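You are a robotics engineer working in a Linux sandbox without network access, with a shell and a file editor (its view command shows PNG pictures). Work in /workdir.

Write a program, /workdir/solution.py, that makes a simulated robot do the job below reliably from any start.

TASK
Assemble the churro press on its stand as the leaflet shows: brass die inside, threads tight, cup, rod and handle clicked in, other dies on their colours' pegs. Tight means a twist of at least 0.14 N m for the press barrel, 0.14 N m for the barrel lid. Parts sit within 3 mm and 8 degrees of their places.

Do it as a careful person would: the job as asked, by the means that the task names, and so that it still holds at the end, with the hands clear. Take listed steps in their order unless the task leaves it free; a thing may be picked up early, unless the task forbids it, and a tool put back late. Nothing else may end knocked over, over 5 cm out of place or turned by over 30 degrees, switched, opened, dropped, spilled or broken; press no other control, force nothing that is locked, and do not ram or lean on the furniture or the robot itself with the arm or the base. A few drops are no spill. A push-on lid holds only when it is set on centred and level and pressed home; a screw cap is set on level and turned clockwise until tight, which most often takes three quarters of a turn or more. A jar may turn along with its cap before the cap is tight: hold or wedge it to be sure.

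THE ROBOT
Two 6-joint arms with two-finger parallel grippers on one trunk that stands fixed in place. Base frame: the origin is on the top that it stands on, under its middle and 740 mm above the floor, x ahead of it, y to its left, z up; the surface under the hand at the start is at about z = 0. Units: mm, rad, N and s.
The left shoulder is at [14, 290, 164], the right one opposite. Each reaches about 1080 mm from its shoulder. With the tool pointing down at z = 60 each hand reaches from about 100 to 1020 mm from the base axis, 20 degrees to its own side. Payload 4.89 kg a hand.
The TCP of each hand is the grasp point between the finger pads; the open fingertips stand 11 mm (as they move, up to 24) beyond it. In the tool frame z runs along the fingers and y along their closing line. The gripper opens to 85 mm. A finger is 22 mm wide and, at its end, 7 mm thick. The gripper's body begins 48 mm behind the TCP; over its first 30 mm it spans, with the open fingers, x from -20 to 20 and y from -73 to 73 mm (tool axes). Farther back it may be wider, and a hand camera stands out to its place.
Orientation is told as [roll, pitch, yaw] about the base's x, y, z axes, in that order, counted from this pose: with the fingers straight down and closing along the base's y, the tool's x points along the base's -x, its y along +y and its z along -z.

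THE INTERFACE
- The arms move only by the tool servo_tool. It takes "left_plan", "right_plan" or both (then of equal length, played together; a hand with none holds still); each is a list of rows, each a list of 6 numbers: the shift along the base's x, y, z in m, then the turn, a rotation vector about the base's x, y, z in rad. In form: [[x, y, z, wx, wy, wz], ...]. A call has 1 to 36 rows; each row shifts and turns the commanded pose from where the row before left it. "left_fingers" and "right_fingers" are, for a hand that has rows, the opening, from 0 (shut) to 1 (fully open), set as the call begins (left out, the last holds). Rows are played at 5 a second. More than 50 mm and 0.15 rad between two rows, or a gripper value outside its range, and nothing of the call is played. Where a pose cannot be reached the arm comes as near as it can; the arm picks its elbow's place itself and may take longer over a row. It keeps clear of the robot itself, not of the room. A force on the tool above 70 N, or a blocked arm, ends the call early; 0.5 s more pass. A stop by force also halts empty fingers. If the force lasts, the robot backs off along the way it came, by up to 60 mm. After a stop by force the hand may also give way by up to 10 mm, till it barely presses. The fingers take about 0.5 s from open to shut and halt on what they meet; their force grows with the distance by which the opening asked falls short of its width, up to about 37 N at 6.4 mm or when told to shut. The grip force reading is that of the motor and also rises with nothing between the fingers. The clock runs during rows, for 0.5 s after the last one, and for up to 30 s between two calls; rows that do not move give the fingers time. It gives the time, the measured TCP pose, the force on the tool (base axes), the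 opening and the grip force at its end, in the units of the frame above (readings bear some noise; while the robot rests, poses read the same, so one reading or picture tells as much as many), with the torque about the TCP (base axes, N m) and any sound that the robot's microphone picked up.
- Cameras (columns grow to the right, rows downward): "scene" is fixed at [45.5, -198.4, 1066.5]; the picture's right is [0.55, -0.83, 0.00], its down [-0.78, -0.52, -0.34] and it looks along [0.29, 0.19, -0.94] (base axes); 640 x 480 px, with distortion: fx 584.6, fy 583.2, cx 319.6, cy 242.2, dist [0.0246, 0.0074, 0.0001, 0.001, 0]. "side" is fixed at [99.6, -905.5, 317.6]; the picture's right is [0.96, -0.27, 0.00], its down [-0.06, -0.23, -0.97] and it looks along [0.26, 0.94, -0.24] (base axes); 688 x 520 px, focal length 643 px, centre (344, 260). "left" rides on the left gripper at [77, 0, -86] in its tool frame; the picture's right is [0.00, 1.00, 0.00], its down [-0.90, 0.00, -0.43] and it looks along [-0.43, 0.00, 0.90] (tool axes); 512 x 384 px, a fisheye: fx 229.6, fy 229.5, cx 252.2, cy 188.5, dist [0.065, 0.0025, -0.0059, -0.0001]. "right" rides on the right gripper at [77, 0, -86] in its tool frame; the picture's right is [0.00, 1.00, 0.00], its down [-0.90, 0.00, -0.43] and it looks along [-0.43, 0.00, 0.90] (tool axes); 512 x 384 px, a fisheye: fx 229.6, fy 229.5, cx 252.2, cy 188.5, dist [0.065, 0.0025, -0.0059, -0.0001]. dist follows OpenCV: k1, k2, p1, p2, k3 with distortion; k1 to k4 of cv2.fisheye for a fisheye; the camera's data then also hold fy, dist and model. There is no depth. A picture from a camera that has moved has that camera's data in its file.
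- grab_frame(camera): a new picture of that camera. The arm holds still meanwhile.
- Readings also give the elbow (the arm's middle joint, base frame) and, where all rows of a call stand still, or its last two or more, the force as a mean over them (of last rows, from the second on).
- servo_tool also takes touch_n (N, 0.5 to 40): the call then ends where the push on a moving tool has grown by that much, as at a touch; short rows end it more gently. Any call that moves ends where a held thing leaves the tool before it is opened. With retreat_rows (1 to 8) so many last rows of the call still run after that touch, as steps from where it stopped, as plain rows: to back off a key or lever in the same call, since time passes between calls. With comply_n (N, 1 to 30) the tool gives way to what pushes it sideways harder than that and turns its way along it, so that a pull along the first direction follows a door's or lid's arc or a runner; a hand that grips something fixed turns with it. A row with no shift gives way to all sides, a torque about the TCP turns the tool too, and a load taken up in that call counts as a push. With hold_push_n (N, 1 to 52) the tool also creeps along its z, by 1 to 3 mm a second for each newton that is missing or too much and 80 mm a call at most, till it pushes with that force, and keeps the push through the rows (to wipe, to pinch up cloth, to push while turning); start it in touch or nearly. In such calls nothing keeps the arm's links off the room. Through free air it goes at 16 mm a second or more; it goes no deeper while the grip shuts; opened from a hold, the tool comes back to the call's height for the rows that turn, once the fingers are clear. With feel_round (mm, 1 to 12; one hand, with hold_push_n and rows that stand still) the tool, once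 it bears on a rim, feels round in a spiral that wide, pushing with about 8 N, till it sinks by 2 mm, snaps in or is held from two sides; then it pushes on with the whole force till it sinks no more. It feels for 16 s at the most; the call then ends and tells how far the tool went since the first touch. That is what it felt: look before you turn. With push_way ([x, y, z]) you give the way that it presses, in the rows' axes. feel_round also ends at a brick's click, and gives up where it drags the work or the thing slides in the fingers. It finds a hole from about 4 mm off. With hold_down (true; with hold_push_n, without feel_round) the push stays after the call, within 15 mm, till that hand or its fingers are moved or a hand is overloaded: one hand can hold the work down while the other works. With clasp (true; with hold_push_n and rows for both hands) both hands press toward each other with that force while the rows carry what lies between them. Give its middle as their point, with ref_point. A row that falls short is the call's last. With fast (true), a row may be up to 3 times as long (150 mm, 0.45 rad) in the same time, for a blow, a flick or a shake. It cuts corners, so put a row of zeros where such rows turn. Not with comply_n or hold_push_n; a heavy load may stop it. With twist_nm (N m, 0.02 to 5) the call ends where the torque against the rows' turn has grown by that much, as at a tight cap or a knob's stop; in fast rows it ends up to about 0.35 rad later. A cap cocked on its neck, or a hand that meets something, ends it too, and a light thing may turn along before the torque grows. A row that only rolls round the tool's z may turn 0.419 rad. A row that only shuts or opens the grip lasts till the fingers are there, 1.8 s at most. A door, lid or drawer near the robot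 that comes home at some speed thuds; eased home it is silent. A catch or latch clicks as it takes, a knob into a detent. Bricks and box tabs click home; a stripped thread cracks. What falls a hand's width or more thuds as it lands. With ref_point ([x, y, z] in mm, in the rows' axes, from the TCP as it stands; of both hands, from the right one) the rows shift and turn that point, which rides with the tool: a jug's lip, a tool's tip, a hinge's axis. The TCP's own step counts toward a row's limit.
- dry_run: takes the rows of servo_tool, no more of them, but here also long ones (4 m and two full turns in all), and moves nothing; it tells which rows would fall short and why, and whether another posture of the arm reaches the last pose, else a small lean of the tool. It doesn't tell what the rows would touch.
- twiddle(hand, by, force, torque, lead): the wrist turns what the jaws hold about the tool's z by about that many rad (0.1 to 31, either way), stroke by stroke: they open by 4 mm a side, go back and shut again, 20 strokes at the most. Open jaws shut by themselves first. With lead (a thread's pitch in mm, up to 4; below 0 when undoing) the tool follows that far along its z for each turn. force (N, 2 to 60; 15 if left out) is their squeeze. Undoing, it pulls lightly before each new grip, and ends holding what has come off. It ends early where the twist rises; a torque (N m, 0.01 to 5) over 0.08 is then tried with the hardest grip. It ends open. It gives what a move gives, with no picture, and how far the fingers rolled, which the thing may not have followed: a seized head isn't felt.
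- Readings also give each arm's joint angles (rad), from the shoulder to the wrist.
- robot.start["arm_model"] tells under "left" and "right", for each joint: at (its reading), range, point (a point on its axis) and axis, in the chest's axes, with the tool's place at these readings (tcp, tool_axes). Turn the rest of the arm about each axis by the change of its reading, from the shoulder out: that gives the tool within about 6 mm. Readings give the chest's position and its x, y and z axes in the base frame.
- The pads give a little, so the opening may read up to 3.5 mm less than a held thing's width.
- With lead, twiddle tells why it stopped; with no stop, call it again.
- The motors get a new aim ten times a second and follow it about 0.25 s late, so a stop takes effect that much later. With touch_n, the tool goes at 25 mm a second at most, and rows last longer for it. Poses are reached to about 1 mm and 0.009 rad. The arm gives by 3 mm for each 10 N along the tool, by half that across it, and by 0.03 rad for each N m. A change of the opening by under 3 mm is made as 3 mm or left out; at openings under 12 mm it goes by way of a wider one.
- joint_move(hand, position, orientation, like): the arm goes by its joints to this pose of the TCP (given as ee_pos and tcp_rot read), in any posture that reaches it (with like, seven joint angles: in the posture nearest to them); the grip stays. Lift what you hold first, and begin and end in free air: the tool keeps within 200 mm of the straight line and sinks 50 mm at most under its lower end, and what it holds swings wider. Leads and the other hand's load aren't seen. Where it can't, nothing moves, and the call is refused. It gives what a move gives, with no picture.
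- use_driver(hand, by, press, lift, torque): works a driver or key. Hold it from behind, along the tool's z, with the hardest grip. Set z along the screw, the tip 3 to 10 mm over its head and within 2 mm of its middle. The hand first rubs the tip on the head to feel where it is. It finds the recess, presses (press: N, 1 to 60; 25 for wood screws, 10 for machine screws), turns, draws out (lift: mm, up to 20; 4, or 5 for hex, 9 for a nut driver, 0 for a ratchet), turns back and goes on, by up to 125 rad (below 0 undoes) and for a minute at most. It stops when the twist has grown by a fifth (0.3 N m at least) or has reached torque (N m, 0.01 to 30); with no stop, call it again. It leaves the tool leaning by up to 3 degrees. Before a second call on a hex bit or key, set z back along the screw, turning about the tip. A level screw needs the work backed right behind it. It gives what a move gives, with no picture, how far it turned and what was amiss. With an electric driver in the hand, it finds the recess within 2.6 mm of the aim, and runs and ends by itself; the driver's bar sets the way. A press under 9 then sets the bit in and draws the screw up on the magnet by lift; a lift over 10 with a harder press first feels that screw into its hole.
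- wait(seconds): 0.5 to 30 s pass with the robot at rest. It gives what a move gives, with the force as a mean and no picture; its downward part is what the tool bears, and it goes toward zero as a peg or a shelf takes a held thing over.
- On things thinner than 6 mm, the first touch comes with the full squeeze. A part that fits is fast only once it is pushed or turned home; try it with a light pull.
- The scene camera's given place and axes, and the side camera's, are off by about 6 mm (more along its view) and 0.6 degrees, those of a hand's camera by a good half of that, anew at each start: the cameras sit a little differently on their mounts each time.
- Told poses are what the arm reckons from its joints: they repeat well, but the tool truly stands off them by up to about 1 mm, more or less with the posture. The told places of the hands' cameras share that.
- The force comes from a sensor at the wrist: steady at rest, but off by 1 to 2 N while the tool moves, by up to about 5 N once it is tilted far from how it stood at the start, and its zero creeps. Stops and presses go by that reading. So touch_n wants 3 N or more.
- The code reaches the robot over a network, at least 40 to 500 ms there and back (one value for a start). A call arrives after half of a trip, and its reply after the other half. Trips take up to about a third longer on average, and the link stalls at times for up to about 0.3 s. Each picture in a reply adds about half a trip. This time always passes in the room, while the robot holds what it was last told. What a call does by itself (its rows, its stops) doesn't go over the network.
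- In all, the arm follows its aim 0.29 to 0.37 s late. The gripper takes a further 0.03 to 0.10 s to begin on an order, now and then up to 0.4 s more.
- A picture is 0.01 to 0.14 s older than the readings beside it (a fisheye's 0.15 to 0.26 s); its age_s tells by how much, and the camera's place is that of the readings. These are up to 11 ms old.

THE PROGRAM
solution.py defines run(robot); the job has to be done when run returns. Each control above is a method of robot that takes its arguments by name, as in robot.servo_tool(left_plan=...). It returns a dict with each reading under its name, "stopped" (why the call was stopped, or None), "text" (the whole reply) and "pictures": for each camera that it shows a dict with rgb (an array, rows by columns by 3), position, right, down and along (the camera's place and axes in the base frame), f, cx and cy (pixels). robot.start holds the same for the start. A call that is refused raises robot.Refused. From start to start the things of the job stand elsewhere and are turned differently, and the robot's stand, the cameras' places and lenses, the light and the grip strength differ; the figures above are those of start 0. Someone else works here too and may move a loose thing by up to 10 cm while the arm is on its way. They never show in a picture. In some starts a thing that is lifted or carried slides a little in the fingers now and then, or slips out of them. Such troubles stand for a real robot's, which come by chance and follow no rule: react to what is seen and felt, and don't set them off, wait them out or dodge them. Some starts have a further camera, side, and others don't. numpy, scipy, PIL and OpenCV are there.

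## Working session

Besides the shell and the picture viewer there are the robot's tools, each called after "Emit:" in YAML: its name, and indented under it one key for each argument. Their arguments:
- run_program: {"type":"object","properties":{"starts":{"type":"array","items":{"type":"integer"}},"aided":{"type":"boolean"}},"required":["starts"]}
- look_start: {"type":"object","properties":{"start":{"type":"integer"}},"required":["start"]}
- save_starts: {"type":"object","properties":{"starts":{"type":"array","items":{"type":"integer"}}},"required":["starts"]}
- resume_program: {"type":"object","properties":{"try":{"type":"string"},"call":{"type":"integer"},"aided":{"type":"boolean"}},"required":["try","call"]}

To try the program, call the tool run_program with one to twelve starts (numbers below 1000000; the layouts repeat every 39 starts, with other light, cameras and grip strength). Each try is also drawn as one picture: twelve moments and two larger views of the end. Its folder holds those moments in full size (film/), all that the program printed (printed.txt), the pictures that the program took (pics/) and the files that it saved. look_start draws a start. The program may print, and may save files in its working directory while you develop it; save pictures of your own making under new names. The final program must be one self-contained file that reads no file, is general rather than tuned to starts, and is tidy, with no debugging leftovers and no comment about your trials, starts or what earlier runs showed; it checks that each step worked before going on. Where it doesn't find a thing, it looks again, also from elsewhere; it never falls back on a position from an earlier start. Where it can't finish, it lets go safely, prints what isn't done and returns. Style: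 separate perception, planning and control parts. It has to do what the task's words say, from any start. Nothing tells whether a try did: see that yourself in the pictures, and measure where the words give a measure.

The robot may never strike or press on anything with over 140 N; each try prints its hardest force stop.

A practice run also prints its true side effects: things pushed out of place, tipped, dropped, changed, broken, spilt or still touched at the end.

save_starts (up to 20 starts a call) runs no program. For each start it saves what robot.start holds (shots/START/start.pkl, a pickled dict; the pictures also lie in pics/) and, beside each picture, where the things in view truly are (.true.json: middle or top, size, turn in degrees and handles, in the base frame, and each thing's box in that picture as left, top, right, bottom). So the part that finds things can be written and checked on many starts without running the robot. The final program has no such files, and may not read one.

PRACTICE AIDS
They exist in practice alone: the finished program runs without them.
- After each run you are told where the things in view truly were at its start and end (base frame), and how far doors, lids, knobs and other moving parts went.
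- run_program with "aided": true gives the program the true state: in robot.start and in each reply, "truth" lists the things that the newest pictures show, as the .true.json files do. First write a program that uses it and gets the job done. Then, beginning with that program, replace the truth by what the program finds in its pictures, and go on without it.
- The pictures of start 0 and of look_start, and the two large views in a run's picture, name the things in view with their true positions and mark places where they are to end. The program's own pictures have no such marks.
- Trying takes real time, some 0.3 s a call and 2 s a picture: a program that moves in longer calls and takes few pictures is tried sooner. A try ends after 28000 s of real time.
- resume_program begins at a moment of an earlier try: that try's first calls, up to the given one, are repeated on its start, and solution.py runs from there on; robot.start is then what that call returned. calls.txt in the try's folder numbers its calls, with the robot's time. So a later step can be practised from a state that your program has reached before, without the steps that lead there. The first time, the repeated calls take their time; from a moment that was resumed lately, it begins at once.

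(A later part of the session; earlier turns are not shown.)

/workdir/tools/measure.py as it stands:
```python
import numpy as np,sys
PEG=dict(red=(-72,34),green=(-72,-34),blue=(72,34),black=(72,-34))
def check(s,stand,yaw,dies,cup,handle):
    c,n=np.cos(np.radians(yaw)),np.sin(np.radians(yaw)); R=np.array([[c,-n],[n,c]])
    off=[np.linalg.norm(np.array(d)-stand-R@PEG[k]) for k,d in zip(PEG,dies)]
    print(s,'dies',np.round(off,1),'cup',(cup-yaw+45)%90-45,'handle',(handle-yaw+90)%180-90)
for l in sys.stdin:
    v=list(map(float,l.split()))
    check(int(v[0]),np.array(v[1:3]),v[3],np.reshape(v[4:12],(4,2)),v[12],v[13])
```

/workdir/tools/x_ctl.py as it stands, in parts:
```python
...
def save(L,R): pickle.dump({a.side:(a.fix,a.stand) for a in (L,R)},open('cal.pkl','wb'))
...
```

Emit:
run_program:
  starts: [124,125,126,127,128,129,130,131]

```text
start 124: the program ran to its end; ended at 1015 s after 605 calls; force stops 0; side effects: none; picture: runs/051_start124/film.png
truly, at the start (base frame, mm): marble stand middle [406.0, 84.0, 19.0], turned 170.0 degrees; red churro die middle [246.0, 313.0, 15.0], turned -89.0 degrees; green churro die middle [296.0, 214.0, 15.0], turned -52.0 degrees; blue churro die middle [263.0, 399.0, 15.0], turned -4.0 degrees; black churro die middle [375.0, 337.0, 15.0], turned -90.0 degrees; brass churro die middle [462.0, 251.0, 15.0], turned -25.0 degrees; piston middle [433.0, -260.0, 21.0], turned 98.0 degrees; buffer ring middle [400.0, -321.0, 16.0], turned 175.0 degrees; nozzle cup middle [475.0, 348.0, 23.0], turned -90.0 degrees; press barrel middle [452.0, -181.0, 31.0], turned 162.0 degrees; piston rod middle [485.0, -384.0, 76.0], turned -84.0 degrees; barrel lid middle [349.0, -234.0, 17.0], turned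 -11.0 degrees; cross handle middle [232.0, -243.0, 19.0], turned 93.0 degrees; churro press leaflet middle [657.0, -1.0, 133.0], turned -91.0 degrees; churro press board middle [382.0, -319.0, 10.0], turned -84.0 degrees; yellow t-shirt middle [665.0, 430.0, 36.0], its own corners (two of the hem, then the upper outer ends) [[586.0, 427.0, 5.0], [658.0, 435.0, 5.0], [712.0, 330.0, 5.0], [613.0, 508.0, 5.0]], the middle of its top edge [748.0, 406.0, 9.0], 20% lying open
truly, at the end (base frame, mm): marble stand middle [406.0, 84.0, 19.0], turned 170.0 degrees; red churro die middle [471.0, 39.0, 26.0], turned -114.0 degrees; green churro die middle [482.0, 106.0, 26.0], turned -47.0 degrees; blue churro die middle [329.0, 63.0, 26.0], turned -88.0 degrees; black churro die middle [342.0, 131.0, 26.0], turned -84.0 degrees; brass churro die middle [406.0, 84.0, 50.0], turned -52.0 degrees; piston middle [406.0, 85.0, 70.0], turned 132.0 degrees; buffer ring middle [406.0, 84.0, 164.0], turned -136.0 degrees; nozzle cup middle [406.0, 84.0, 34.0], turned -102.0 degrees; press barrel middle [406.0, 84.0, 94.0], turned -98.0 degrees; piston rod middle [406.0, 85.0, 139.0], turned -25.0 degrees; barrel lid middle [406.0, 84.0, 148.0], turned 24.0 degrees; cross handle middle [406.0, 85.0, 207.0], turned 170.0 degrees; churro press board middle [375.0, 327.0, 4.0], turned -90.0 degrees; churro press board middle [382.0, -319.0, 10.0], turned -84.0 degrees; yellow t-shirt middle [665.0, 430.0, 36.0], its own corners (two of the hem, then the upper outer ends) [[586.0, 427.0, 5.0], [658.0, 435.0, 5.0], [712.0, 330.0, 5.0], [613.0, 508.0, 5.0]], the middle of its top edge [748.0, 406.0, 9.0], 20% lying open
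The churro press is assembled.

start 125: the program ran to its end; ended at 1091 s after 626 calls; force stops 0; side effects: none; picture: runs/051_start125/film.png
truly, at the start (base frame, mm): marble stand middle [371.0, -24.0, 19.0], turned -20.0 degrees; red churro die middle [196.0, 249.0, 7.0], turned 95.0 degrees; green churro die middle [359.0, 218.0, 15.0], turned -87.0 degrees; blue churro die middle [275.0, 345.0, 15.0], turned -90.0 degrees; black churro die middle [307.0, 427.0, 15.0], turned -107.0 degrees; brass churro die middle [433.0, 209.0, 13.0], turned -65.0 degrees; piston middle [504.0, -323.0, 21.0], turned 21.0 degrees; buffer ring middle [382.0, -381.0, 16.0], turned 76.0 degrees; nozzle cup middle [475.0, 355.0, 23.0], turned -90.0 degrees; press barrel middle [368.0, -324.0, 35.0], turned -33.0 degrees; piston rod middle [479.0, -389.0, 76.0], turned -96.0 degrees; barrel lid middle [392.0, -213.0, 17.0], turned 177.0 degrees; cross handle middle [238.0, -217.0, 16.0], turned -80.0 degrees; churro press leaflet middle [676.0, 9.0, 133.0], turned -92.0 degrees; churro press board middle [393.0, -304.0, 10.0], turned -96.0 degrees
truly, at the end (base frame, mm): marble stand middle [371.0, -24.0, 19.0], turned -20.0 degrees; red churro die middle [315.0, 32.0, 26.0], turned -15.0 degrees; green churro die middle [292.0, -32.0, 26.0], turned -122.0 degrees; blue churro die middle [451.0, -17.0, 26.0], turned 10.0 degrees; black churro die middle [428.0, -81.0, 26.0], turned -171.0 degrees; brass churro die middle [371.0, -24.0, 50.0], turned -86.0 degrees; piston middle [371.0, -24.0, 70.0], turned 56.0 degrees; buffer ring middle [371.0, -24.0, 164.0], turned 133.0 degrees; nozzle cup middle [371.0, -24.0, 34.0], turned -111.0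 degrees; press barrel middle [371.0, -24.0, 94.0], turned -156.0 degrees; piston rod middle [371.0, -24.0, 139.0], turned -50.0 degrees; barrel lid middle [371.0, -24.0, 148.0], turned -159.0 degrees; cross handle middle [371.0, -24.0, 207.0], turned -19.0 degrees; churro press board middle [375.0, 335.0, 4.0], turned -90.0 degrees; churro press board middle [393.0, -304.0, 10.0], turned -96.0 degrees; yellow t-shirt middle [671.0, 462.0, 36.0], its own corners (two of the hem, then the upper outer ends) [[592.0, 455.0, 5.0], [664.0, 466.0, 5.0], [722.0, 364.0, 5.0], [614.0, 537.0, 5.0]], the middle of its top edge [755.0, 441.0, 9.0], 20% lying open
nozzle cup: the left arm was stopped: stopped in row 4 (left hand): the held thing left the tool; the commanded pose is now the measured one
red die: it has moved
The churro press is assembled.

start 126: the program ran to its end; ended at 1119 s after 618 calls; force stops 0; side effects: none; picture: runs/051_start126/film.png
truly, at the start (base frame, mm): marble stand middle [315.0, 42.0, 19.0], turned 176.0 degrees; red churro die middle [223.0, 255.0, 15.0], turned -40.0 degrees; green churro die middle [322.0, 272.0, 15.0], turned -120.0 degrees; blue churro die middle [262.0, 391.0, 15.0], turned 78.0 degrees; black churro die middle [357.0, 353.0, 15.0], turned -90.0 degrees; brass churro die middle [514.0, 223.0, 11.0], turned 11.0 degrees; piston middle [483.0, -217.0, 21.0], turned 31.0 degrees; buffer ring middle [530.0, -269.0, 16.0], turned -142.0 degrees; nozzle cup middle [457.0, 363.0, 23.0], turned -90.0 degrees; press barrel middle [442.0, -444.0, 33.0], turned -139.0 degrees; piston rod middle [502.0, -391.0, 76.0], turned -80.0 degrees; barrel lid middle [389.0, -218.0, 17.0], turned -177.0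 degrees; cross handle middle [313.0, -292.0, 19.0], turned 103.0 degrees; churro press leaflet middle [672.0, 7.0, 133.0], turned -91.0 degrees; churro press board middle [357.0, 343.0, 4.0], turned -90.0 degrees; yellow t-shirt middle [673.0, 420.0, 36.0], its own corners (two of the hem, then the upper outer ends) [[594.0, 415.0, 5.0], [666.0, 424.0, 5.0], [723.0, 321.0, 5.0], [618.0, 496.0, 5.0]], the middle of its top edge [757.0, 398.0, 9.0], 21% lying open
truly, at the end (base frame, mm): marble stand middle [315.0, 42.0, 19.0], turned 176.0 degrees; red churro die middle [385.0, 3.0, 26.0], turned -58.0 degrees; green churro die middle [388.0, 70.0, 26.0], turned -154.0 degrees; blue churro die middle [241.0, 12.0, 26.0], turned -1.0 degrees; black churro die middle [245.0, 80.0, 26.0], turned 131.0 degrees; brass churro die middle [315.0, 42.0, 50.0], turned -24.0 degrees; piston middle [315.0, 42.0, 70.0], turned 77.0 degrees; buffer ring middle [315.0, 42.0, 164.0], turned -100.0 degrees; nozzle cup middle [315.0, 42.0, 34.0], turned -96.0 degrees; press barrel middle [315.0, 42.0, 94.0], turned -62.0 degrees; piston rod middle [315.0, 42.0, 139.0], turned -19.0 degrees; barrel lid middle [315.0, 42.0, 148.0], turned -137.0 degrees; cross handle middle [315.0, 42.0, 207.0], turned 176.0 degrees; churro press board middle [396.0, -332.0, 10.0], turned -80.0 degrees; churro press board middle [357.0, 343.0, 4.0], turned -90.0 degrees; yellow t-shirt middle [673.0, 420.0, 36.0], its own corners (two of the hem, then the upper outer ends) [[594.0, 415.0, 5.0], [666.0, 424.0, 5.0], [723.0, 321.0, 5.0], [618.0, 496.0, 5.0]], the middle of its top edge [757.0, 398.0, 9.0], 21% lying open
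The churro press is assembled.

start 127: the program ran to its end; ended at 1108 s after 640 calls; force stops 0; side effects: none; picture: runs/051_start127/film.png
truly, at the start (base frame, mm): marble stand middle [264.0, -1.0, 19.0], turned -134.0 degrees; red churro die middle [182.0, 238.0, 15.0], turned 52.0 degrees; green churro die middle [328.0, 229.0, 15.0], turned -45.0 degrees; blue churro die middle [212.0, 427.0, 15.0], turned -156.0 degrees; black churro die middle [291.0, 310.0, 15.0], turned -166.0 degrees; brass churro die middle [425.0, 265.0, 15.0], turned -90.0 degrees; piston middle [476.0, -335.0, 20.0], turned -109.0 degrees; buffer ring middle [319.0, -316.0, 16.0], turned 108.0 degrees; nozzle cup middle [425.0, 355.0, 23.0], turned -90.0 degrees; press barrel middle [433.0, -214.0, 33.0], turned -135.0 degrees; piston rod middle [420.0, -390.0, 76.0], turned -90.0 degrees; barrel lid middle [305.0, -228.0, 17.0], turned 153.0 degrees; cross handle middle [151.0, -245.0, 16.0], turned -178.0 degrees; churro press leaflet middle [635.0, -79.0, 133.0], turned -90.0 degrees; churro press board middle [325.0, -315.0, 10.0], turned -90.0 degrees; yellow t-shirt middle [608.0, 435.0, 36.0], its own corners (two of the hem, then the upper outer ends) [[529.0, 429.0, 5.0], [601.0, 439.0, 5.0], [657.0, 336.0, 5.0], [553.0, 511.0, 5.0]], the middle of its top edge [692.0, 412.0, 9.0], 20% lying open
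truly, at the end (base frame, mm): marble stand middle [264.0, -1.0, 19.0], turned -134.0 degrees; red churro die middle [338.0, 27.0, 26.0], turned 173.0 degrees; green churro die middle [288.0, 74.0, 26.0], turned -73.0 degrees; blue churro die middle [239.0, -76.0, 26.0], turned 101.0 degrees; black churro die middle [190.0, -30.0, 26.0], turned 151.0 degrees; brass churro die middle [264.0, -1.0, 50.0], turned -135.0 degrees; piston middle [265.0, -1.0, 70.0], turned -62.0 degrees; buffer ring middle [264.0, -1.0, 164.0], turned 170.0 degrees; nozzle cup middle [264.0, -1.0, 34.0], turned -135.0 degrees; press barrel middle [264.0, -1.0, 94.0], turned -39.0 degrees; piston rod middle [265.0, -1.0, 139.0], turned -28.0 degrees; barrel lid middle [264.0, -1.0, 148.0], turned -175.0 degrees; cross handle middle [265.0, -1.0, 207.0], turned -134.0 degrees; yellow t-shirt middle [608.0, 435.0, 36.0], its own corners (two of the hem, then the upper outer ends) [[529.0, 429.0, 5.0], [601.0, 439.0, 5.0], [657.0, 336.0, 5.0], [553.0, 511.0, 5.0]], the middle of its top edge [692.0, 412.0, 9.0], 20% lying open; washing basin middle [605.0, 425.0, 30.0], turned -90.0 degrees; churro press board middle [325.0, 335.0, 4.0], turned -90.0 degrees
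brass die: the fingers did not close on it
The churro press is assembled.

start 128: the program ran to its end; ended at 1107 s after 663 calls; force stops 0; side effects: none; picture: runs/051_start128/film.png
truly, at the start (base frame, mm): marble stand middle [265.0, -13.0, 19.0], turned 79.0 degrees; red churro die middle [154.0, 255.0, 7.0], turned 32.0 degrees; green churro die middle [378.0, 224.0, 15.0], turned 68.0 degrees; blue churro die middle [306.0, 340.0, 15.0], turned -152.0 degrees; black churro die middle [333.0, 410.0, 15.0], turned -66.0 degrees; brass churro die middle [461.0, 236.0, 15.0], turned -2.0 degrees; piston middle [535.0, -405.0, 17.0], turned -151.0 degrees; buffer ring middle [366.0, -411.0, 16.0], turned -150.0 degrees; nozzle cup middle [475.0, 355.0, 23.0], turned -90.0 degrees; press barrel middle [521.0, -125.0, 27.0], turned -132.0 degrees; piston rod middle [469.0, -394.0, 76.0], turned -98.0 degrees; barrel lid middle [416.0, -343.0, 17.0], turned 72.0 degrees; cross handle middle [290.0, -206.0, 19.0], turned 44.0 degrees; churro press leaflet middle [670.0, 20.0, 133.0], turned -90.0 degrees; churro press board middle [386.0, -307.0, 10.0], turned -98.0 degrees; yellow t-shirt middle [668.0, 423.0, 36.0], its own corners (two of the hem, then the upper outer ends) [[589.0, 416.0, 5.0], [660.0, 427.0, 5.0], [720.0, 326.0, 5.0], [611.0, 498.0, 5.0]], the middle of its top edge [752.0, 404.0, 9.0], 20% lying open
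truly, at the end (base frame, mm): marble stand middle [264.0, -13.0, 19.0], turned 79.0 degrees; red churro die middle [217.0, -76.0, 26.0], turned 6.0 degrees; green churro die middle [283.0, -91.0, 26.0], turned 38.0 degrees; blue churro die middle [244.0, 64.0, 26.0], turned 177.0 degrees; black churro die middle [311.0, 50.0, 26.0], turned 88.0 degrees; brass churro die middle [265.0, -13.0, 50.0], turned -43.0 degrees; piston middle [264.0, -14.0, 70.0], turned -90.0 degrees; buffer ring middle [264.0, -14.0, 164.0], turned -87.0 degrees; nozzle cup middle [264.0, -14.0, 34.0], turned 168.0 degrees; press barrel middle [264.0, -14.0, 94.0], turned 91.0 degrees; piston rod middle [264.0, -14.0, 139.0], turned -40.0 degrees; barrel lid middle [264.0, -14.0, 148.0], turned 124.0 degrees; cross handle middle [264.0, -14.0, 207.0], turned 79.0 degrees; churro press board middle [375.0, 335.0, 4.0], turned -90.0 degrees; churro press board middle [386.0, -307.0, 10.0], turned -98.0 degrees; yellow t-shirt middle [668.0, 423.0, 36.0], its own corners (two of the hem, then the upper outer ends) [[589.0, 416.0, 5.0], [660.0, 427.0, 5.0], [720.0, 326.0, 5.0], [611.0, 498.0, 5.0]], the middle of its top edge [752.0, 404.0, 9.0], 20% lying open
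blue die: the left arm was stopped: stopped in row 6 (left hand): the held thing left the tool; the commanded pose is now the measured one
The churro press is assembled.

start 129: the program ran to its end; ended at 1372 s after 684 calls; force stops 0; side effects: none; picture: runs/051_start129/film.png
truly, at the start (base frame, mm): marble stand middle [284.0, 126.0, 19.0], turned -16.0 degrees; red churro die middle [253.0, 320.0, 15.0], turned 83.0 degrees; green churro die middle [325.0, 315.0, 15.0], turned -90.0 degrees; blue churro die middle [234.0, 442.0, 15.0], turned 67.0 degrees; black churro die middle [325.0, 395.0, 15.0], turned -90.0 degrees; brass churro die middle [401.0, 287.0, 15.0], turned 118.0 degrees; piston middle [352.0, -376.0, 21.0], turned -106.0 degrees; buffer ring middle [480.0, -343.0, 8.0], turned 107.0 degrees; nozzle cup middle [425.0, 405.0, 23.0], turned -90.0 degrees; press barrel middle [412.0, -237.0, 35.0], turned 62.0 degrees; piston rod middle [412.0, -347.0, 76.0], turned -92.0 degrees; barrel lid middle [299.0, -287.0, 17.0], turned 165.0 degrees; cross handle middle [251.0, -157.0, 19.0], turned 86.0 degrees; churro press leaflet middle [602.0, -29.0, 133.0], turned -95.0 degrees; yellow t-shirt middle [608.0, 484.0, 36.0], its own corners (two of the hem, then the upper outer ends) [[529.0, 479.0, 5.0], [601.0, 489.0, 5.0], [657.0, 386.0, 5.0], [553.0, 561.0, 5.0]], the middle of its top edge [692.0, 462.0, 9.0], 20% lying open; churro press board middle [325.0, 385.0, 4.0], turned -90.0 degrees
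truly, at the end (base frame, mm): marble stand middle [283.0, 125.0, 19.0], turned -16.0 degrees; red churro die middle [223.0, 178.0, 26.0], turned -53.0 degrees; green churro die middle [204.0, 113.0, 26.0], turned -136.0 degrees; blue churro die middle [361.0, 138.0, 26.0], turned 126.0 degrees; black churro die middle [343.0, 73.0, 26.0], turned -133.0 degrees; brass churro die middle [283.0, 124.0, 50.0], turned 84.0 degrees; piston middle [283.0, 125.0, 70.0], turned -24.0 degrees; buffer ring middle [284.0, 125.0, 164.0], turned -121.0 degrees; nozzle cup middle [283.0, 125.0, 34.0], turned -108.0 degrees; press barrel middle [283.0, 125.0, 94.0], turned -94.0 degrees; piston rod middle [283.0, 125.0, 139.0], turned -124.0 degrees; barrel lid middle [283.0, 125.0, 148.0], turned -136.0 degrees; cross handle middle [283.0, 125.0, 207.0], turned 164.0 degrees; yellow t-shirt middle [608.0, 484.0, 36.0], its own corners (two of the hem, then the upper outer ends) [[529.0, 479.0, 5.0], [601.0, 489.0, 5.0], [657.0, 386.0, 5.0], [553.0, 561.0, 5.0]], the middle of its top edge [692.0, 462.0, 9.0], 20% lying open; washing basin middle [605.0, 475.0, 30.0], turned -90.0 degrees; churro press board middle [325.0, 385.0, 4.0], turned -90.0 degrees
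piston rod: the right arm was stopped: stopped in row 5 (right hand): the held thing left the tool; the commanded pose is now the measured one
The churro press is assembled.

start 130: the program ran to its end; ended at 1087 s after 613 calls; force stops 0; side effects: none; picture: runs/051_start130/film.png
truly, at the start (base frame, mm): marble stand middle [218.0, -75.0, 19.0], turned -20.0 degrees; red churro die middle [128.0, 246.0, 7.0], turned -4.0 degrees; green churro die middle [286.0, 273.0, 15.0], turned -1.0 degrees; blue churro die middle [211.0, 363.0, 15.0], turned -11.0 degrees; black churro die middle [282.0, 385.0, 15.0], turned -107.0 degrees; brass churro die middle [401.0, 234.0, 15.0], turned 1.0 degrees; piston middle [480.0, -379.0, 18.0], turned 152.0 degrees; buffer ring middle [293.0, -395.0, 16.0], turned -36.0 degrees; nozzle cup middle [425.0, 352.0, 23.0], turned -90.0 degrees; press barrel middle [448.0, -231.0, 33.0], turned -35.0 degrees; piston rod middle [420.0, -390.0, 76.0], turned -90.0 degrees; barrel lid middle [297.0, -318.0, 17.0], turned -27.0 degrees; cross handle middle [207.0, -249.0, 19.0], turned 111.0 degrees; churro press leaflet middle [627.0, 39.0, 133.0], turned -88.0 degrees; churro press board middle [325.0, -315.0, 10.0], turned -90.0 degrees; yellow t-shirt middle [618.0, 423.0, 36.0], its own corners (two of the hem, then the upper outer ends) [[540.0, 417.0, 5.0], [611.0, 428.0, 5.0], [669.0, 325.0, 5.0], [563.0, 499.0, 5.0]], the middle of its top edge [702.0, 402.0, 9.0], 20% lying open
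truly, at the end (base frame, mm): marble stand middle [218.0, -75.0, 19.0], turned -20.0 degrees; red churro die middle [163.0, -18.0, 26.0], turned 171.0 degrees; green churro die middle [139.0, -82.0, 26.0], turned -37.0 degrees; blue churro die middle [298.0, -69.0, 26.0], turned 73.0 degrees; black churro die middle [274.0, -132.0, 26.0], turned 163.0 degrees; brass churro die middle [218.0, -74.0, 50.0], turned -48.0 degrees; piston middle [217.0, -75.0, 70.0], turned -154.0 degrees; buffer ring middle [217.0, -74.0, 164.0], turned 53.0 degrees; nozzle cup middle [218.0, -74.0, 34.0], turned 159.0 degrees; press barrel middle [218.0, -74.0, 94.0], turned 89.0 degrees; piston rod middle [217.0, -75.0, 139.0], turned -20.0 degrees; barrel lid middle [218.0, -74.0, 148.0], turned 28.0 degrees; cross handle middle [217.0, -75.0, 207.0], turned 160.0 degrees; yellow t-shirt middle [618.0, 423.0, 36.0], its own corners (two of the hem, then the upper outer ends) [[540.0, 417.0, 5.0], [611.0, 428.0, 5.0], [669.0, 325.0, 5.0], [563.0, 499.0, 5.0]], the middle of its top edge [702.0, 402.0, 9.0], 20% lying open; washing basin middle [615.0, 414.0, 30.0], turned -89.0 degrees; churro press board middle [326.0, 331.0, 4.0], turned -90.0 degrees
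The churro press is assembled.

start 131: the program ran to its end; ended at 1356 s after 838 calls; force stops 0; side effects: none; picture: runs/051_start131/film.png
truly, at the start (base frame, mm): marble stand middle [229.0, -78.0, 19.0], turned -10.0 degrees; red churro die middle [79.0, 184.0, 7.0], turned -46.0 degrees; green churro die middle [359.0, 200.0, 15.0], turned 38.0 degrees; blue churro die middle [279.0, 364.0, 15.0], turned -129.0 degrees; black churro die middle [325.0, 295.0, 15.0], turned -90.0 degrees; brass churro die middle [276.0, 163.0, 14.0], turned 77.0 degrees; piston middle [303.0, -326.0, 21.0], turned 134.0 degrees; buffer ring middle [276.0, -459.0, 16.0], turned 171.0 degrees; nozzle cup middle [425.0, 305.0, 23.0], turned -90.0 degrees; press barrel middle [464.0, -258.0, 33.0], turned 94.0 degrees; piston rod middle [408.0, -445.0, 76.0], turned -92.0 degrees; barrel lid middle [297.0, -234.0, 14.0], turned 94.0 degrees; cross handle middle [222.0, -398.0, 19.0], turned 94.0 degrees; churro press leaflet middle [624.0, -43.0, 133.0], turned -89.0 degrees; churro press board middle [316.0, -366.0, 10.0], turned -92.0 degrees
truly, at the end (base frame, mm): marble stand middle [229.0, -78.0, 19.0], turned -10.0 degrees; red churro die middle [164.0, -32.0, 26.0], turned 50.0 degrees; green churro die middle [152.0, -99.0, 26.0], turned 9.0 degrees; blue churro die middle [305.0, -57.0, 26.0], turned -81.0 degrees; black churro die middle [293.0, -124.0, 26.0], turned -141.0 degrees; brass churro die middle [229.0, -78.0, 50.0], turned 66.0 degrees; piston middle [228.0, -79.0, 70.0], turned -172.0 degrees; buffer ring middle [229.0, -78.0, 164.0], turned -101.0 degrees; nozzle cup middle [229.0, -78.0, 34.0], turned 168.0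 degrees; press barrel middle [229.0, -78.0, 94.0], turned -66.0 degrees; piston rod middle [228.0, -79.0, 139.0], turned -25.0 degrees; barrel lid middle [229.0, -78.0, 148.0], turned 113.0 degrees; cross handle middle [228.0, -79.0, 207.0], turned -11.0 degrees; yellow t-shirt middle [617.0, 375.0, 36.0], its own corners (two of the hem, then the upper outer ends) [[538.0, 373.0, 5.0], [610.0, 380.0, 5.0], [663.0, 276.0, 5.0], [565.0, 454.0, 5.0]], the middle of its top edge [700.0, 351.0, 9.0], 20% lying open; churro press board middle [316.0, -366.0, 10.0], turned -92.0 degrees; washing basin middle [614.0, 366.0, 30.0], turned -92.0 degrees
nozzle cup: the left arm was stopped: stopped in row 14 (left hand): the held thing left the tool; the commanded pose is now the measured one
nozzle cup: the left arm was stopped: stopped in row 4 (left hand): the held thing left the tool; the commanded pose is now the measured one
blue die: the left arm was stopped: stopped in row 30 (left hand): the held thing left the tool; the commanded pose is now the measured one
green die: the right arm was stopped: stopped in row 7 (right hand): the held thing left the tool; the commanded pose is now the measured one
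The churro press is assembled.
```

```bash
cd /workdir && python tools/measure.py <<'E'
124 406 84 170 471 39 482 106 329 63 342 131 -102 170
125 371 -24 -20 315 32 292 -32 451 -17 428 -81 -111 -19
126 315 42 176 385 3 388 70 241 12 245 80 -96 176
127 264 -1 -134 338 27 288 74 239 -76 190 -30 -135 -134
128 264 -13 79 217 -76 283 -91 244 64 311 50 168 79
129 283 125 -16 223 178 204 113 361 138 343 73 -108 164
130 218 -75 -20 163 -18 139 -82 298 -69 274 -132 159 160
131 229 -78 -10 164 -32 152 -99 305 -57 293 -124 168 -11
E
```

```text
124 dies [1.  1.3 0.2 1.4] cup -2.0 handle 0.0
125 dies [0.6 0.7 0.8 1.1] cup -1.0 handle 1.0
126 dies [0.6 1.5 1.1 1.1] cup -2.0 handle 0.0
127 dies [0.5 1.6 0.7 1. ] cup -1.0 handle 0.0
128 dies [1.2 1.1 0.4 1.2] cup -1.0 handle 0.0
129 dies [0.5 0.9 0.6 0.6] cup -2.0 handle 0.0
130 dies [1.1 0.4 1.5 0.4] cup -1.0 handle 0.0
131 dies [0.  0.2 0.8 1. ] cup -2.0 handle -1.0
```

Emit:
run_program:
  starts: [132,133,134,135,136,137,138]

```text
start 132: the program ran to its end; ended at 1060 s after 595 calls; force stops 0; side effects: none; picture: runs/052_start132/film.png
truly, at the start (base frame, mm): marble stand middle [312.0, 91.0, 19.0], turned 10.0 degrees; red churro die middle [187.0, 300.0, 15.0], turned 50.0 degrees; green churro die middle [328.0, 259.0, 13.0], turned 33.0 degrees; blue churro die middle [213.0, 382.0, 15.0], turned -84.0 degrees; black churro die middle [269.0, 437.0, 15.0], turned 158.0 degrees; brass churro die middle [394.0, 265.0, 13.0], turned -2.0 degrees; piston middle [470.0, -375.0, 18.0], turned -175.0 degrees; buffer ring middle [292.0, -288.0, 16.0], turned -113.0 degrees; nozzle cup middle [411.0, 412.0, 23.0], turned -84.0 degrees; press barrel middle [481.0, -235.0, 32.0], turned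 65.0 degrees; piston rod middle [411.0, -366.0, 76.0], turned -95.0 degrees; barrel lid middle [328.0, -178.0, 17.0], turned -49.0 degrees; cross handle middle [223.0, -239.0, 19.0], turned 92.0 degrees; churro press leaflet middle [590.0, 96.0, 133.0], turned -88.0 degrees; churro press board middle [324.0, -282.0, 10.0], turned -95.0 degrees
truly, at the end (base frame, mm): marble stand middle [311.0, 91.0, 19.0], turned 9.0 degrees; red churro die middle [235.0, 112.0, 26.0], turned -75.0 degrees; green churro die middle [246.0, 45.0, 26.0], turned 176.0 degrees; blue churro die middle [377.0, 136.0, 26.0], turned 30.0 degrees; black churro die middle [388.0, 69.0, 26.0], turned 92.0 degrees; brass churro die middle [312.0, 92.0, 50.0], turned -23.0 degrees; piston middle [310.0, 92.0, 70.0], turned -125.0 degrees; buffer ring middle [311.0, 91.0, 164.0], turned -58.0 degrees; nozzle cup middle [311.0, 91.0, 34.0], turned -171.0 degrees; press barrel middle [311.0, 91.0, 94.0], turned -123.0 degrees; piston rod middle [310.0, 92.0, 139.0], turned -35.0 degrees; barrel lid middle [311.0, 91.0, 148.0], turned -25.0 degrees; cross handle middle [310.0, 92.0, 207.0], turned -171.0 degrees; yellow t-shirt middle [608.0, 485.0, 36.0], its own corners (two of the hem, then the upper outer ends) [[529.0, 480.0, 5.0], [601.0, 489.0, 5.0], [657.0, 386.0, 5.0], [553.0, 561.0, 5.0]], the middle of its top edge [691.0, 463.0, 9.0], 20% lying open; washing basin middle [605.0, 475.0, 30.0], turned -90.0 degrees; churro press board middle [314.0, 382.0, 4.0], turned -84.0 degrees
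The churro press is assembled.

start 133: the program ran to its end; ended at 1262 s after 672 calls; force stops 0; side effects: none; picture: runs/052_start133/film.png
truly, at the start (base frame, mm): marble stand middle [255.0, 86.0, 19.0], turned -38.0 degrees; red churro die middle [195.0, 328.0, 15.0], turned 94.0 degrees; green churro die middle [445.0, 280.0, 15.0], turned -150.0 degrees; blue churro die middle [225.0, 395.0, 15.0], turned -90.0 degrees; black churro die middle [283.0, 404.0, 15.0], turned -8.0 degrees; brass churro die middle [274.0, 500.0, 15.0], turned -60.0 degrees; piston middle [440.0, -187.0, 21.0], turned 103.0 degrees; buffer ring middle [378.0, -225.0, 16.0], turned 155.0 degrees; nozzle cup middle [425.0, 405.0, 23.0], turned -90.0 degrees; press barrel middle [303.0, -388.0, 33.0], turned -117.0 degrees; piston rod middle [420.0, -340.0, 76.0], turned -90.0 degrees; barrel lid middle [337.0, -135.0, 14.0], turned -68.0 degrees; cross handle middle [158.0, -192.0, 11.0], turned -91.0 degrees; churro press leaflet middle [605.0, 14.0, 133.0], turned -93.0 degrees; yellow t-shirt middle [612.0, 473.0, 36.0], its own corners (two of the hem, then the upper outer ends) [[534.0, 466.0, 5.0], [605.0, 477.0, 5.0], [664.0, 376.0, 5.0], [556.0, 549.0, 5.0]], the middle of its top edge [696.0, 453.0, 9.0], 20% lying open; washing basin middle [609.0, 464.0, 30.0], turned -89.0 degrees
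truly, at the end (base frame, mm): marble stand middle [255.0, 84.0, 19.0], turned -38.0 degrees; red churro die middle [220.0, 156.0, 26.0], turned 177.0 degrees; green churro die middle [178.0, 102.0, 26.0], turned 143.0 degrees; blue churro die middle [332.0, 66.0, 26.0], turned -39.0 degrees; black churro die middle [290.0, 13.0, 26.0], turned -77.0 degrees; brass churro die middle [255.0, 84.0, 50.0], turned 178.0 degrees; piston middle [256.0, 85.0, 70.0], turned 144.0 degrees; buffer ring middle [255.0, 84.0, 164.0], turned -170.0 degrees; nozzle cup middle [255.0, 84.0, 34.0], turned -130.0 degrees; press barrel middle [255.0, 84.0, 94.0], turned -85.0 degrees; piston rod middle [256.0, 85.0, 139.0], turned -24.0 degrees; barrel lid middle [255.0, 84.0, 148.0], turned -49.0 degrees; cross handle middle [256.0, 85.0, 207.0], turned -39.0 degrees; yellow t-shirt middle [612.0, 473.0, 36.0], its own corners (two of the hem, then the upper outer ends) [[534.0, 466.0, 5.0], [605.0, 477.0, 5.0], [664.0, 376.0, 5.0], [556.0, 549.0, 5.0]], the middle of its top edge [696.0, 453.0, 9.0], 20% lying open; churro press board middle [325.0, 385.0, 4.0], turned -90.0 degrees; washing basin middle [609.0, 464.0, 30.0], turned -89.0 degrees
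The churro press is assembled.

start 134: the program ran to its end; ended at 1258 s after 630 calls; force stops 0; side effects: none; picture: runs/052_start134/film.png
truly, at the start (base frame, mm): marble stand middle [286.0, 67.0, 19.0], turned 134.0 degrees; red churro die middle [97.0, 295.0, 7.0], turned 179.0 degrees; green churro die middle [399.0, 280.0, 15.0], turned -100.0 degrees; blue churro die middle [212.0, 400.0, 15.0], turned -180.0 degrees; black churro die middle [249.0, 464.0, 15.0], turned 126.0 degrees; brass churro die middle [465.0, 292.0, 15.0], turned 174.0 degrees; piston middle [451.0, -388.0, 17.0], turned 126.0 degrees; buffer ring middle [374.0, -243.0, 16.0], turned 172.0 degrees; nozzle cup middle [425.0, 405.0, 23.0], turned -90.0 degrees; press barrel middle [404.0, -123.0, 32.0], turned 58.0 degrees; piston rod middle [395.0, -333.0, 76.0], turned -90.0 degrees; barrel lid middle [327.0, -362.0, 17.0], turned 49.0 degrees; cross handle middle [44.0, -169.0, 11.0], turned 42.0 degrees; churro press leaflet middle [608.0, 31.0, 133.0], turned -84.0 degrees; churro press board middle [300.0, -259.0, 10.0], turned -90.0 degrees; yellow t-shirt middle [617.0, 494.0, 36.0], its own corners (two of the hem, then the upper outer ends) [[538.0, 492.0, 5.0], [610.0, 499.0, 5.0], [662.0, 394.0, 5.0], [565.0, 573.0, 5.0]], the middle of its top edge [699.0, 469.0, 9.0], 21% lying open
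truly, at the end (base frame, mm): marble stand middle [287.0, 67.0, 19.0], turned 134.0 degrees; red churro die middle [312.0, -8.0, 26.0], turned 179.0 degrees; green churro die middle [361.0, 39.0, 26.0], turned -145.0 degrees; blue churro die middle [212.0, 94.0, 26.0], turned -1.0 degrees; black churro die middle [261.0, 143.0, 26.0], turned 171.0 degrees; brass churro die middle [287.0, 67.0, 50.0], turned 127.0 degrees; piston middle [287.0, 66.0, 70.0], turned -168.0 degrees; buffer ring middle [287.0, 67.0, 164.0], turned -144.0 degrees; nozzle cup middle [287.0, 67.0, 34.0], turned -138.0 degrees; press barrel middle [287.0, 67.0, 94.0], turned -9.0 degrees; piston rod middle [287.0, 66.0, 139.0], turned -31.0 degrees; barrel lid middle [287.0, 67.0, 148.0], turned 123.0 degrees; cross handle middle [287.0, 66.0, 207.0], turned -45.0 degrees; yellow t-shirt middle [617.0, 494.0, 36.0], its own corners (two of the hem, then the upper outer ends) [[538.0, 492.0, 5.0], [610.0, 499.0, 5.0], [662.0, 394.0, 5.0], [565.0, 573.0, 5.0]], the middle of its top edge [699.0, 469.0, 9.0], 21% lying open; churro press board middle [325.0, 385.0, 4.0], turned -90.0 degrees; washing basin middle [613.0, 485.0, 30.0], turned -92.0 degrees
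The churro press is assembled.

start 135: the program ran to its end; ended at 1264 s after 631 calls; force stops 0; side effects: none; picture: runs/052_start135/film.png
truly, at the start (base frame, mm): marble stand middle [337.0, 148.0, 19.0], turned 7.0 degrees; red churro die middle [201.0, 325.0, 7.0], turned -17.0 degrees; green churro die middle [349.0, 547.0, 15.0], turned -100.0 degrees; blue churro die middle [311.0, 476.0, 15.0], turned -140.0 degrees; black churro die middle [380.0, 456.0, 15.0], turned -90.0 degrees; brass churro die middle [465.0, 373.0, 15.0], turned -100.0 degrees; piston middle [391.0, -341.0, 21.0], turned 76.0 degrees; buffer ring middle [350.0, -252.0, 16.0], turned -138.0 degrees; nozzle cup middle [481.0, 465.0, 23.0], turned -90.0 degrees; press barrel middle [488.0, -85.0, 27.0], turned 171.0 degrees; piston rod middle [466.0, -302.0, 76.0], turned -90.0 degrees; barrel lid middle [342.0, -114.0, 17.0], turned -157.0 degrees; cross handle middle [227.0, -147.0, 19.0], turned -163.0 degrees; churro press leaflet middle [677.0, 126.0, 133.0], turned -91.0 degrees; churro press board middle [371.0, -227.0, 10.0], turned -90.0 degrees
truly, at the end (base frame, mm): marble stand middle [337.0, 148.0, 19.0], turned 7.0 degrees; red churro die middle [261.0, 173.0, 26.0], turned -145.0 degrees; green churro die middle [270.0, 106.0, 26.0], turned 177.0 degrees; blue churro die middle [404.0, 191.0, 26.0], turned -13.0 degrees; black churro die middle [413.0, 123.0, 26.0], turned -144.0 degrees; brass churro die middle [337.0, 148.0, 50.0], turned -139.0 degrees; piston middle [338.0, 148.0, 70.0], turned 141.0 degrees; buffer ring middle [338.0, 148.0, 164.0], turned -85.0 degrees; nozzle cup middle [337.0, 148.0, 34.0], turned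 -173.0 degrees; press barrel middle [337.0, 148.0, 94.0], turned -24.0 degrees; piston rod middle [338.0, 148.0, 139.0], turned -38.0 degrees; barrel lid middle [337.0, 148.0, 148.0], turned -135.0 degrees; cross handle middle [338.0, 148.0, 207.0], turned -173.0 degrees; churro press board middle [381.0, 446.0, 4.0], turned -90.0 degrees; yellow t-shirt middle [661.0, 536.0, 36.0], its own corners (two of the hem, then the upper outer ends) [[582.0, 531.0, 5.0], [653.0, 540.0, 5.0], [710.0, 437.0, 5.0], [606.0, 613.0, 5.0]], the middle of its top edge [744.0, 514.0, 9.0], 20% lying open; washing basin middle [657.0, 526.0, 30.0], turned -90.0 degrees
nozzle cup: the fingers did not close on it
The churro press is assembled.

start 136: the program ran to its end; ended at 1203 s after 661 calls; force stops 0; side effects: none; picture: runs/052_start136/film.png
truly, at the start (base frame, mm): marble stand middle [291.0, 15.0, 19.0], turned -9.0 degrees; red churro die middle [146.0, 187.0, 7.0], turned 29.0 degrees; green churro die middle [331.0, 238.0, 15.0], turned 102.0 degrees; blue churro die middle [282.0, 350.0, 15.0], turned 116.0 degrees; black churro die middle [369.0, 309.0, 15.0], turned -88.0 degrees; brass churro die middle [439.0, 219.0, 15.0], turned 175.0 degrees; piston middle [381.0, -346.0, 21.0], turned -3.0 degrees; buffer ring middle [370.0, -407.0, 16.0], turned -55.0 degrees; nozzle cup middle [468.0, 322.0, 23.0], turned -88.0 degrees; press barrel middle [516.0, -161.0, 27.0], turned -103.0 degrees; piston rod middle [498.0, -437.0, 76.0], turned -78.0 degrees; barrel lid middle [437.0, -493.0, 17.0], turned 145.0 degrees; cross handle middle [292.0, -404.0, 19.0], turned -78.0 degrees; churro press leaflet middle [676.0, -15.0, 133.0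], turned -92.0 degrees; churro press board middle [389.0, -383.0, 10.0], turned -78.0 degrees; churro press board middle [369.0, 299.0, 4.0], turned -88.0 degrees
truly, at the end (base frame, mm): marble stand middle [290.0, 16.0, 19.0], turned -9.0 degrees; red churro die middle [225.0, 61.0, 26.0], turned -71.0 degrees; green churro die middle [214.0, -5.0, 26.0], turned 93.0 degrees; blue churro die middle [367.0, 37.0, 26.0], turned -119.0 degrees; black churro die middle [356.0, -30.0, 26.0], turned -142.0 degrees; brass churro die middle [290.0, 16.0, 50.0], turned 132.0 degrees; piston middle [291.0, 16.0, 70.0], turned 49.0 degrees; buffer ring middle [291.0, 16.0, 164.0], turned 26.0 degrees; nozzle cup middle [290.0, 16.0, 34.0], turned -101.0 degrees; press barrel middle [290.0, 16.0, 94.0], turned -94.0 degrees; piston rod middle [291.0, 16.0, 139.0], turned -9.0 degrees; barrel lid middle [290.0, 16.0, 148.0], turned -134.0 degrees; cross handle middle [291.0, 16.0, 207.0], turned -9.0 degrees; churro press board middle [390.0, -383.0, 10.0], turned -78.0 degrees; yellow t-shirt middle [658.0, 385.0, 36.0], its own corners (two of the hem, then the upper outer ends) [[579.0, 380.0, 5.0], [651.0, 389.0, 5.0], [707.0, 286.0, 5.0], [603.0, 461.0, 5.0]], the middle of its top edge [742.0, 363.0, 9.0], 20% lying open; churro press board middle [369.0, 299.0, 4.0], turned -88.0 degrees
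The churro press is assembled.

start 137: the program ran to its end; ended at 1128 s after 656 calls; force stops 0; side effects: none; picture: runs/052_start137/film.png
truly, at the start (base frame, mm): marble stand middle [268.0, -13.0, 19.0], turned -55.0 degrees; red churro die middle [280.0, 236.0, 15.0], turned 71.0 degrees; green churro die middle [400.0, 255.0, 15.0], turned -122.0 degrees; blue churro die middle [275.0, 345.0, 15.0], turned -90.0 degrees; black churro die middle [340.0, 401.0, 15.0], turned -176.0 degrees; brass churro die middle [475.0, 265.0, 15.0], turned -90.0 degrees; piston middle [354.0, -360.0, 21.0], turned -102.0 degrees; buffer ring middle [382.0, -430.0, 16.0], turned 115.0 degrees; nozzle cup middle [475.0, 355.0, 23.0], turned -90.0 degrees; press barrel middle [530.0, -266.0, 33.0], turned -33.0 degrees; piston rod middle [474.0, -408.0, 76.0], turned -93.0 degrees; barrel lid middle [390.0, -290.0, 17.0], turned -9.0 degrees; cross handle middle [282.0, -324.0, 19.0], turned -93.0 degrees; churro press leaflet middle [648.0, 41.0, 133.0], turned -88.0 degrees; churro press board middle [382.0, -329.0, 10.0], turned -93.0 degrees
truly, at the end (base frame, mm): marble stand middle [268.0, -13.0, 19.0], turned -55.0 degrees; red churro die middle [254.0, 65.0, 26.0], turned -43.0 degrees; green churro die middle [199.0, 27.0, 26.0], turned -49.0 degrees; blue churro die middle [338.0, -52.0, 26.0], turned -130.0 degrees; black churro die middle [282.0, -92.0, 26.0], turned 105.0 degrees; brass churro die middle [268.0, -12.0, 50.0], turned -132.0 degrees; piston middle [269.0, -13.0, 70.0], turned -43.0 degrees; buffer ring middle [269.0, -12.0, 164.0], turned -177.0 degrees; nozzle cup middle [268.0, -12.0, 34.0], turned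 -146.0 degrees; press barrel middle [268.0, -12.0, 94.0], turned -26.0 degrees; piston rod middle [269.0, -13.0, 139.0], turned -25.0 degrees; barrel lid middle [268.0, -12.0, 148.0], turned 42.0 degrees; cross handle middle [269.0, -13.0, 207.0], turned -55.0 degrees; churro press board middle [375.0, 335.0, 4.0], turned -90.0 degrees; churro press board middle [382.0, -329.0, 10.0], turned -93.0 degrees; yellow t-shirt middle [658.0, 435.0, 36.0], its own corners (two of the hem, then the upper outer ends) [[579.0, 430.0, 5.0], [651.0, 439.0, 5.0], [707.0, 336.0, 5.0], [603.0, 511.0, 5.0]], the middle of its top edge [742.0, 413.0, 9.0], 20% lying open
green die: the left arm was stopped: stopped in row 7 (left hand): the held thing left the tool; the commanded pose is now the measured one
The churro press is assembled.

start 138: the program ran to its end; ended at 1147 s after 615 calls; force stops 0; side effects: none; picture: runs/052_start138/film.png
truly, at the start (base frame, mm): marble stand middle [246.0, 35.0, 19.0], turned 133.0 degrees; red churro die middle [225.0, 259.0, 15.0], turned -88.0 degrees; green churro die middle [301.0, 237.0, 15.0], turned -12.0 degrees; blue churro die middle [281.0, 323.0, 15.0], turned 124.0 degrees; black churro die middle [278.0, 413.0, 15.0], turned 92.0 degrees; brass churro die middle [366.0, 231.0, 15.0], turned -57.0 degrees; piston middle [484.0, -352.0, 19.0], turned -64.0 degrees; buffer ring middle [310.0, -417.0, 16.0], turned -99.0 degrees; nozzle cup middle [421.0, 357.0, 23.0], turned -88.0 degrees; press barrel middle [419.0, -191.0, 33.0], turned 95.0 degrees; piston rod middle [426.0, -385.0, 76.0], turned -90.0 degrees; barrel lid middle [326.0, -203.0, 17.0], turned 107.0 degrees; cross handle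 middle [238.0, -370.0, 19.0], turned -128.0 degrees; churro press leaflet middle [595.0, 30.0, 133.0], turned -89.0 degrees; churro press board middle [331.0, -310.0, 10.0], turned -90.0 degrees
truly, at the end (base frame, mm): marble stand middle [246.0, 35.0, 19.0], turned 132.0 degrees; red churro die middle [270.0, -40.0, 26.0], turned -120.0 degrees; green churro die middle [320.0, 5.0, 26.0], turned -44.0 degrees; blue churro die middle [173.0, 65.0, 26.0], turned -14.0 degrees; black churro die middle [223.0, 111.0, 26.0], turned 147.0 degrees; brass churro die middle [246.0, 35.0, 50.0], turned -93.0 degrees; piston middle [246.0, 35.0, 70.0], turned -7.0 degrees; buffer ring middle [247.0, 36.0, 164.0], turned -14.0 degrees; nozzle cup middle [246.0, 35.0, 34.0], turned -140.0 degrees; press barrel middle [246.0, 35.0, 94.0], turned -139.0 degrees; piston rod middle [246.0, 35.0, 139.0], turned -18.0 degrees; barrel lid middle [246.0, 35.0, 148.0], turned 149.0 degrees; cross handle middle [246.0, 35.0, 207.0], turned -47.0 degrees; yellow t-shirt middle [608.0, 435.0, 36.0], its own corners (two of the hem, then the upper outer ends) [[529.0, 430.0, 5.0], [601.0, 439.0, 5.0], [657.0, 336.0, 5.0], [553.0, 511.0, 5.0]], the middle of its top edge [692.0, 413.0, 9.0], 20% lying open; washing basin middle [605.0, 425.0, 30.0], turned -90.0 degrees; churro press board middle [322.0, 333.0, 4.0], turned -88.0 degrees
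The churro press is assembled.
```

```bash
cd /workdir && python tools/measure.py <<'E'
132 311 91 9 235 112 246 45 377 136 388 69 -171 -171
133 255 84 -38 220 156 178 102 332 66 290 13 -130 -39
134 287 67 134 312 -8 361 39 212 94 261 143 -138 -45
135 337 148 7 261 173 270 106 404 191 413 123 -173 -173
136 290 16 -9 225 61 214 -5 367 37 356 -30 -101 -9
137 268 -13 -55 254 65 199 27 338 -52 282 -92 -146 -55
138 246 35 132 270 -40 320 5 173 65 223 111 -140 -47
E
P="runs/049_*/printed.txt runs/050_*/printed.txt runs/051_*/printed.txt runs/052_*/printed.txt"
echo tries $(ls $P | wc -l) assembled $(grep -l "is assembled" $P | wc -l)
for k in "left the tool" "it has moved" "did not close"; do echo "$k: $(cat $P | grep -c "$k") in $(grep -l "$k" $P | wc -l) tries"; done
cat $P | grep -v "left the tool\|it has moved\|did not close\|is assembled" | sort | uniq -c
md5sum solution.py runs/052_start138/solution.py runs/049_start100/solution.py
grep -n "#" solution.py | grep -v "====" | cut -c1-140; head -16 solution.py
python - <<'E'
import glob
from PIL import Image, ImageDraw
W,H=300,225
im=Image.new('RGB',(W*6,H*5))
for i,s in enumerate(range(112,139)):
    f=sorted(glob.glob(f'runs/05[012]_start{s}/film/11_*.png'))[0]
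    p=Image.open(f).convert('RGB').resize((W,H)); ImageDraw.Draw(p).text((4,4),str(s),fill='yellow'); im.paste(p,(W*(i%6),H*(i//6)))
im.save('view/ends052.png')
E
```

```text
132 dies [1.4 1.4 0.3 0.7] cup 0.0 handle 0.0
133 dies [1.2 0.8 0.8 0.8] cup -2.0 handle -1.0
134 dies [0.7 0.5 1.3 0.7] cup -2.0 handle 1.0
135 dies [0.4 0.6 0.6 0.4] cup 0.0 handle 0.0
136 dies [0.8 1.4 1.4 1.2] cup -2.0 handle 0.0
137 dies [0.7 0.5 1.  0.8] cup -1.0 handle 0.0
138 dies [1.7 0.9 0.9 0.3] cup -2.0 handle 1.0
tries 39 assembled 39
left the tool: 21 in 15 tries
it has moved: 7 in 7 tries
did not close: 7 in 7 tries
c7c5bff53c49beee2eaa875de5aa38da  solution.py
c7c5bff53c49beee2eaa875de5aa38da  runs/052_start138/solution.py
c7c5bff53c49beee2eaa875de5aa38da  runs/049_start100/solution.py
18:# Geometry
271:# The things
275:WORK_DEPTH = 610.0   # the leaflet and other things stand behind the work
285:BASIN = Shape(Prism((149, 114), 18, 0, 61), Prism((130, 100), 20, 0, 85))   # with the washing in it
379:# Perception
382:# Ranges of log(red / green), log(blue / green) and log brightness, where grey is
383:# (0, 0) and the wooden table top is WOOD.
878:    plain = 1 if part is ROD else 1 - stray_edges(views, part, frame, obstacles)   # the rod has a streak of gloss
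894:    perched = scene.clearance(part, frame) > 8   # on the press
1050:# Planning
1053:FAR = 30.0            # gaps are not told apart beyond this
1054:LEAST_GAP = 1.2       # between the fingers and anything that they are not to touch
1055:GROUND_COMFORT = 3.5  # fingertips need come no nearer to what a part stands on
1056:ROUTE_GAP = 16.0      # kept while travelling
1057:EXIT_GAP = 5.0        # kept on the way out of a narrow place
1058:FLOOR = 70.0          # the hand and its load travel higher than this
1059:APPROACH = 60.0       # length of the straight way to a grasp
1060:HOVER = 14.0          # of a part over the press, before it is lowered
1107:        # Each margin is 0 at the edge of what the arm can do, and 1 where it is at ease.
1484:# Control
1488:AXIAL_STIFFNESS, LATERAL_STIFFNESS = 3.3, 6.7   # N/mm
1708:# Looking about
1899:# The job
1902:ATTEMPTS, PATIENCE = 12, 1200.0   # for each part; s
1903:THREAD_PITCH, LEAST_TURN, TIGHT = 3.0, 7.0, 0.32   # mm, rad, N m
1904:ASKEW = 0.06   # rad; a handle that is turned further than this is straightened
1905:# For the parts that click in: the opening and the height on the part at which the fingertips press on it.
1949:            if aside < {"slide": 4, "loose": 45}.get(part.joint, 0):   # it may have dropped into place
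2031:                arm.move(arm.aim @ pose(30 * Y), pace=12, rest=2)   # it would hide its seat
2045:        for play in (9, 4):   # the fingers may be wedged against something beside the part
2186:                arm.twist_about(arm.aim[:3, 3], roll - arm.roll, 0.14, 0.7)   # it is cocked on its thread
"""Assembles the churro press on its stand, in the order of the leaflet.

The file has five parts: geometry (poses and shapes), perception (cameras,
detection, model fitting), planning (kinematics, clearance, grasps), control
(arm motions and contact skills) and the job itself.  Lengths are in mm.
"""
import copy
import itertools
from functools import cache, cached_property, partial

import cv2
import numpy as np
from scipy import ndimage
from scipy.spatial.distance import cdist
from scipy.spatial.transform import Rotation, Slerp
```

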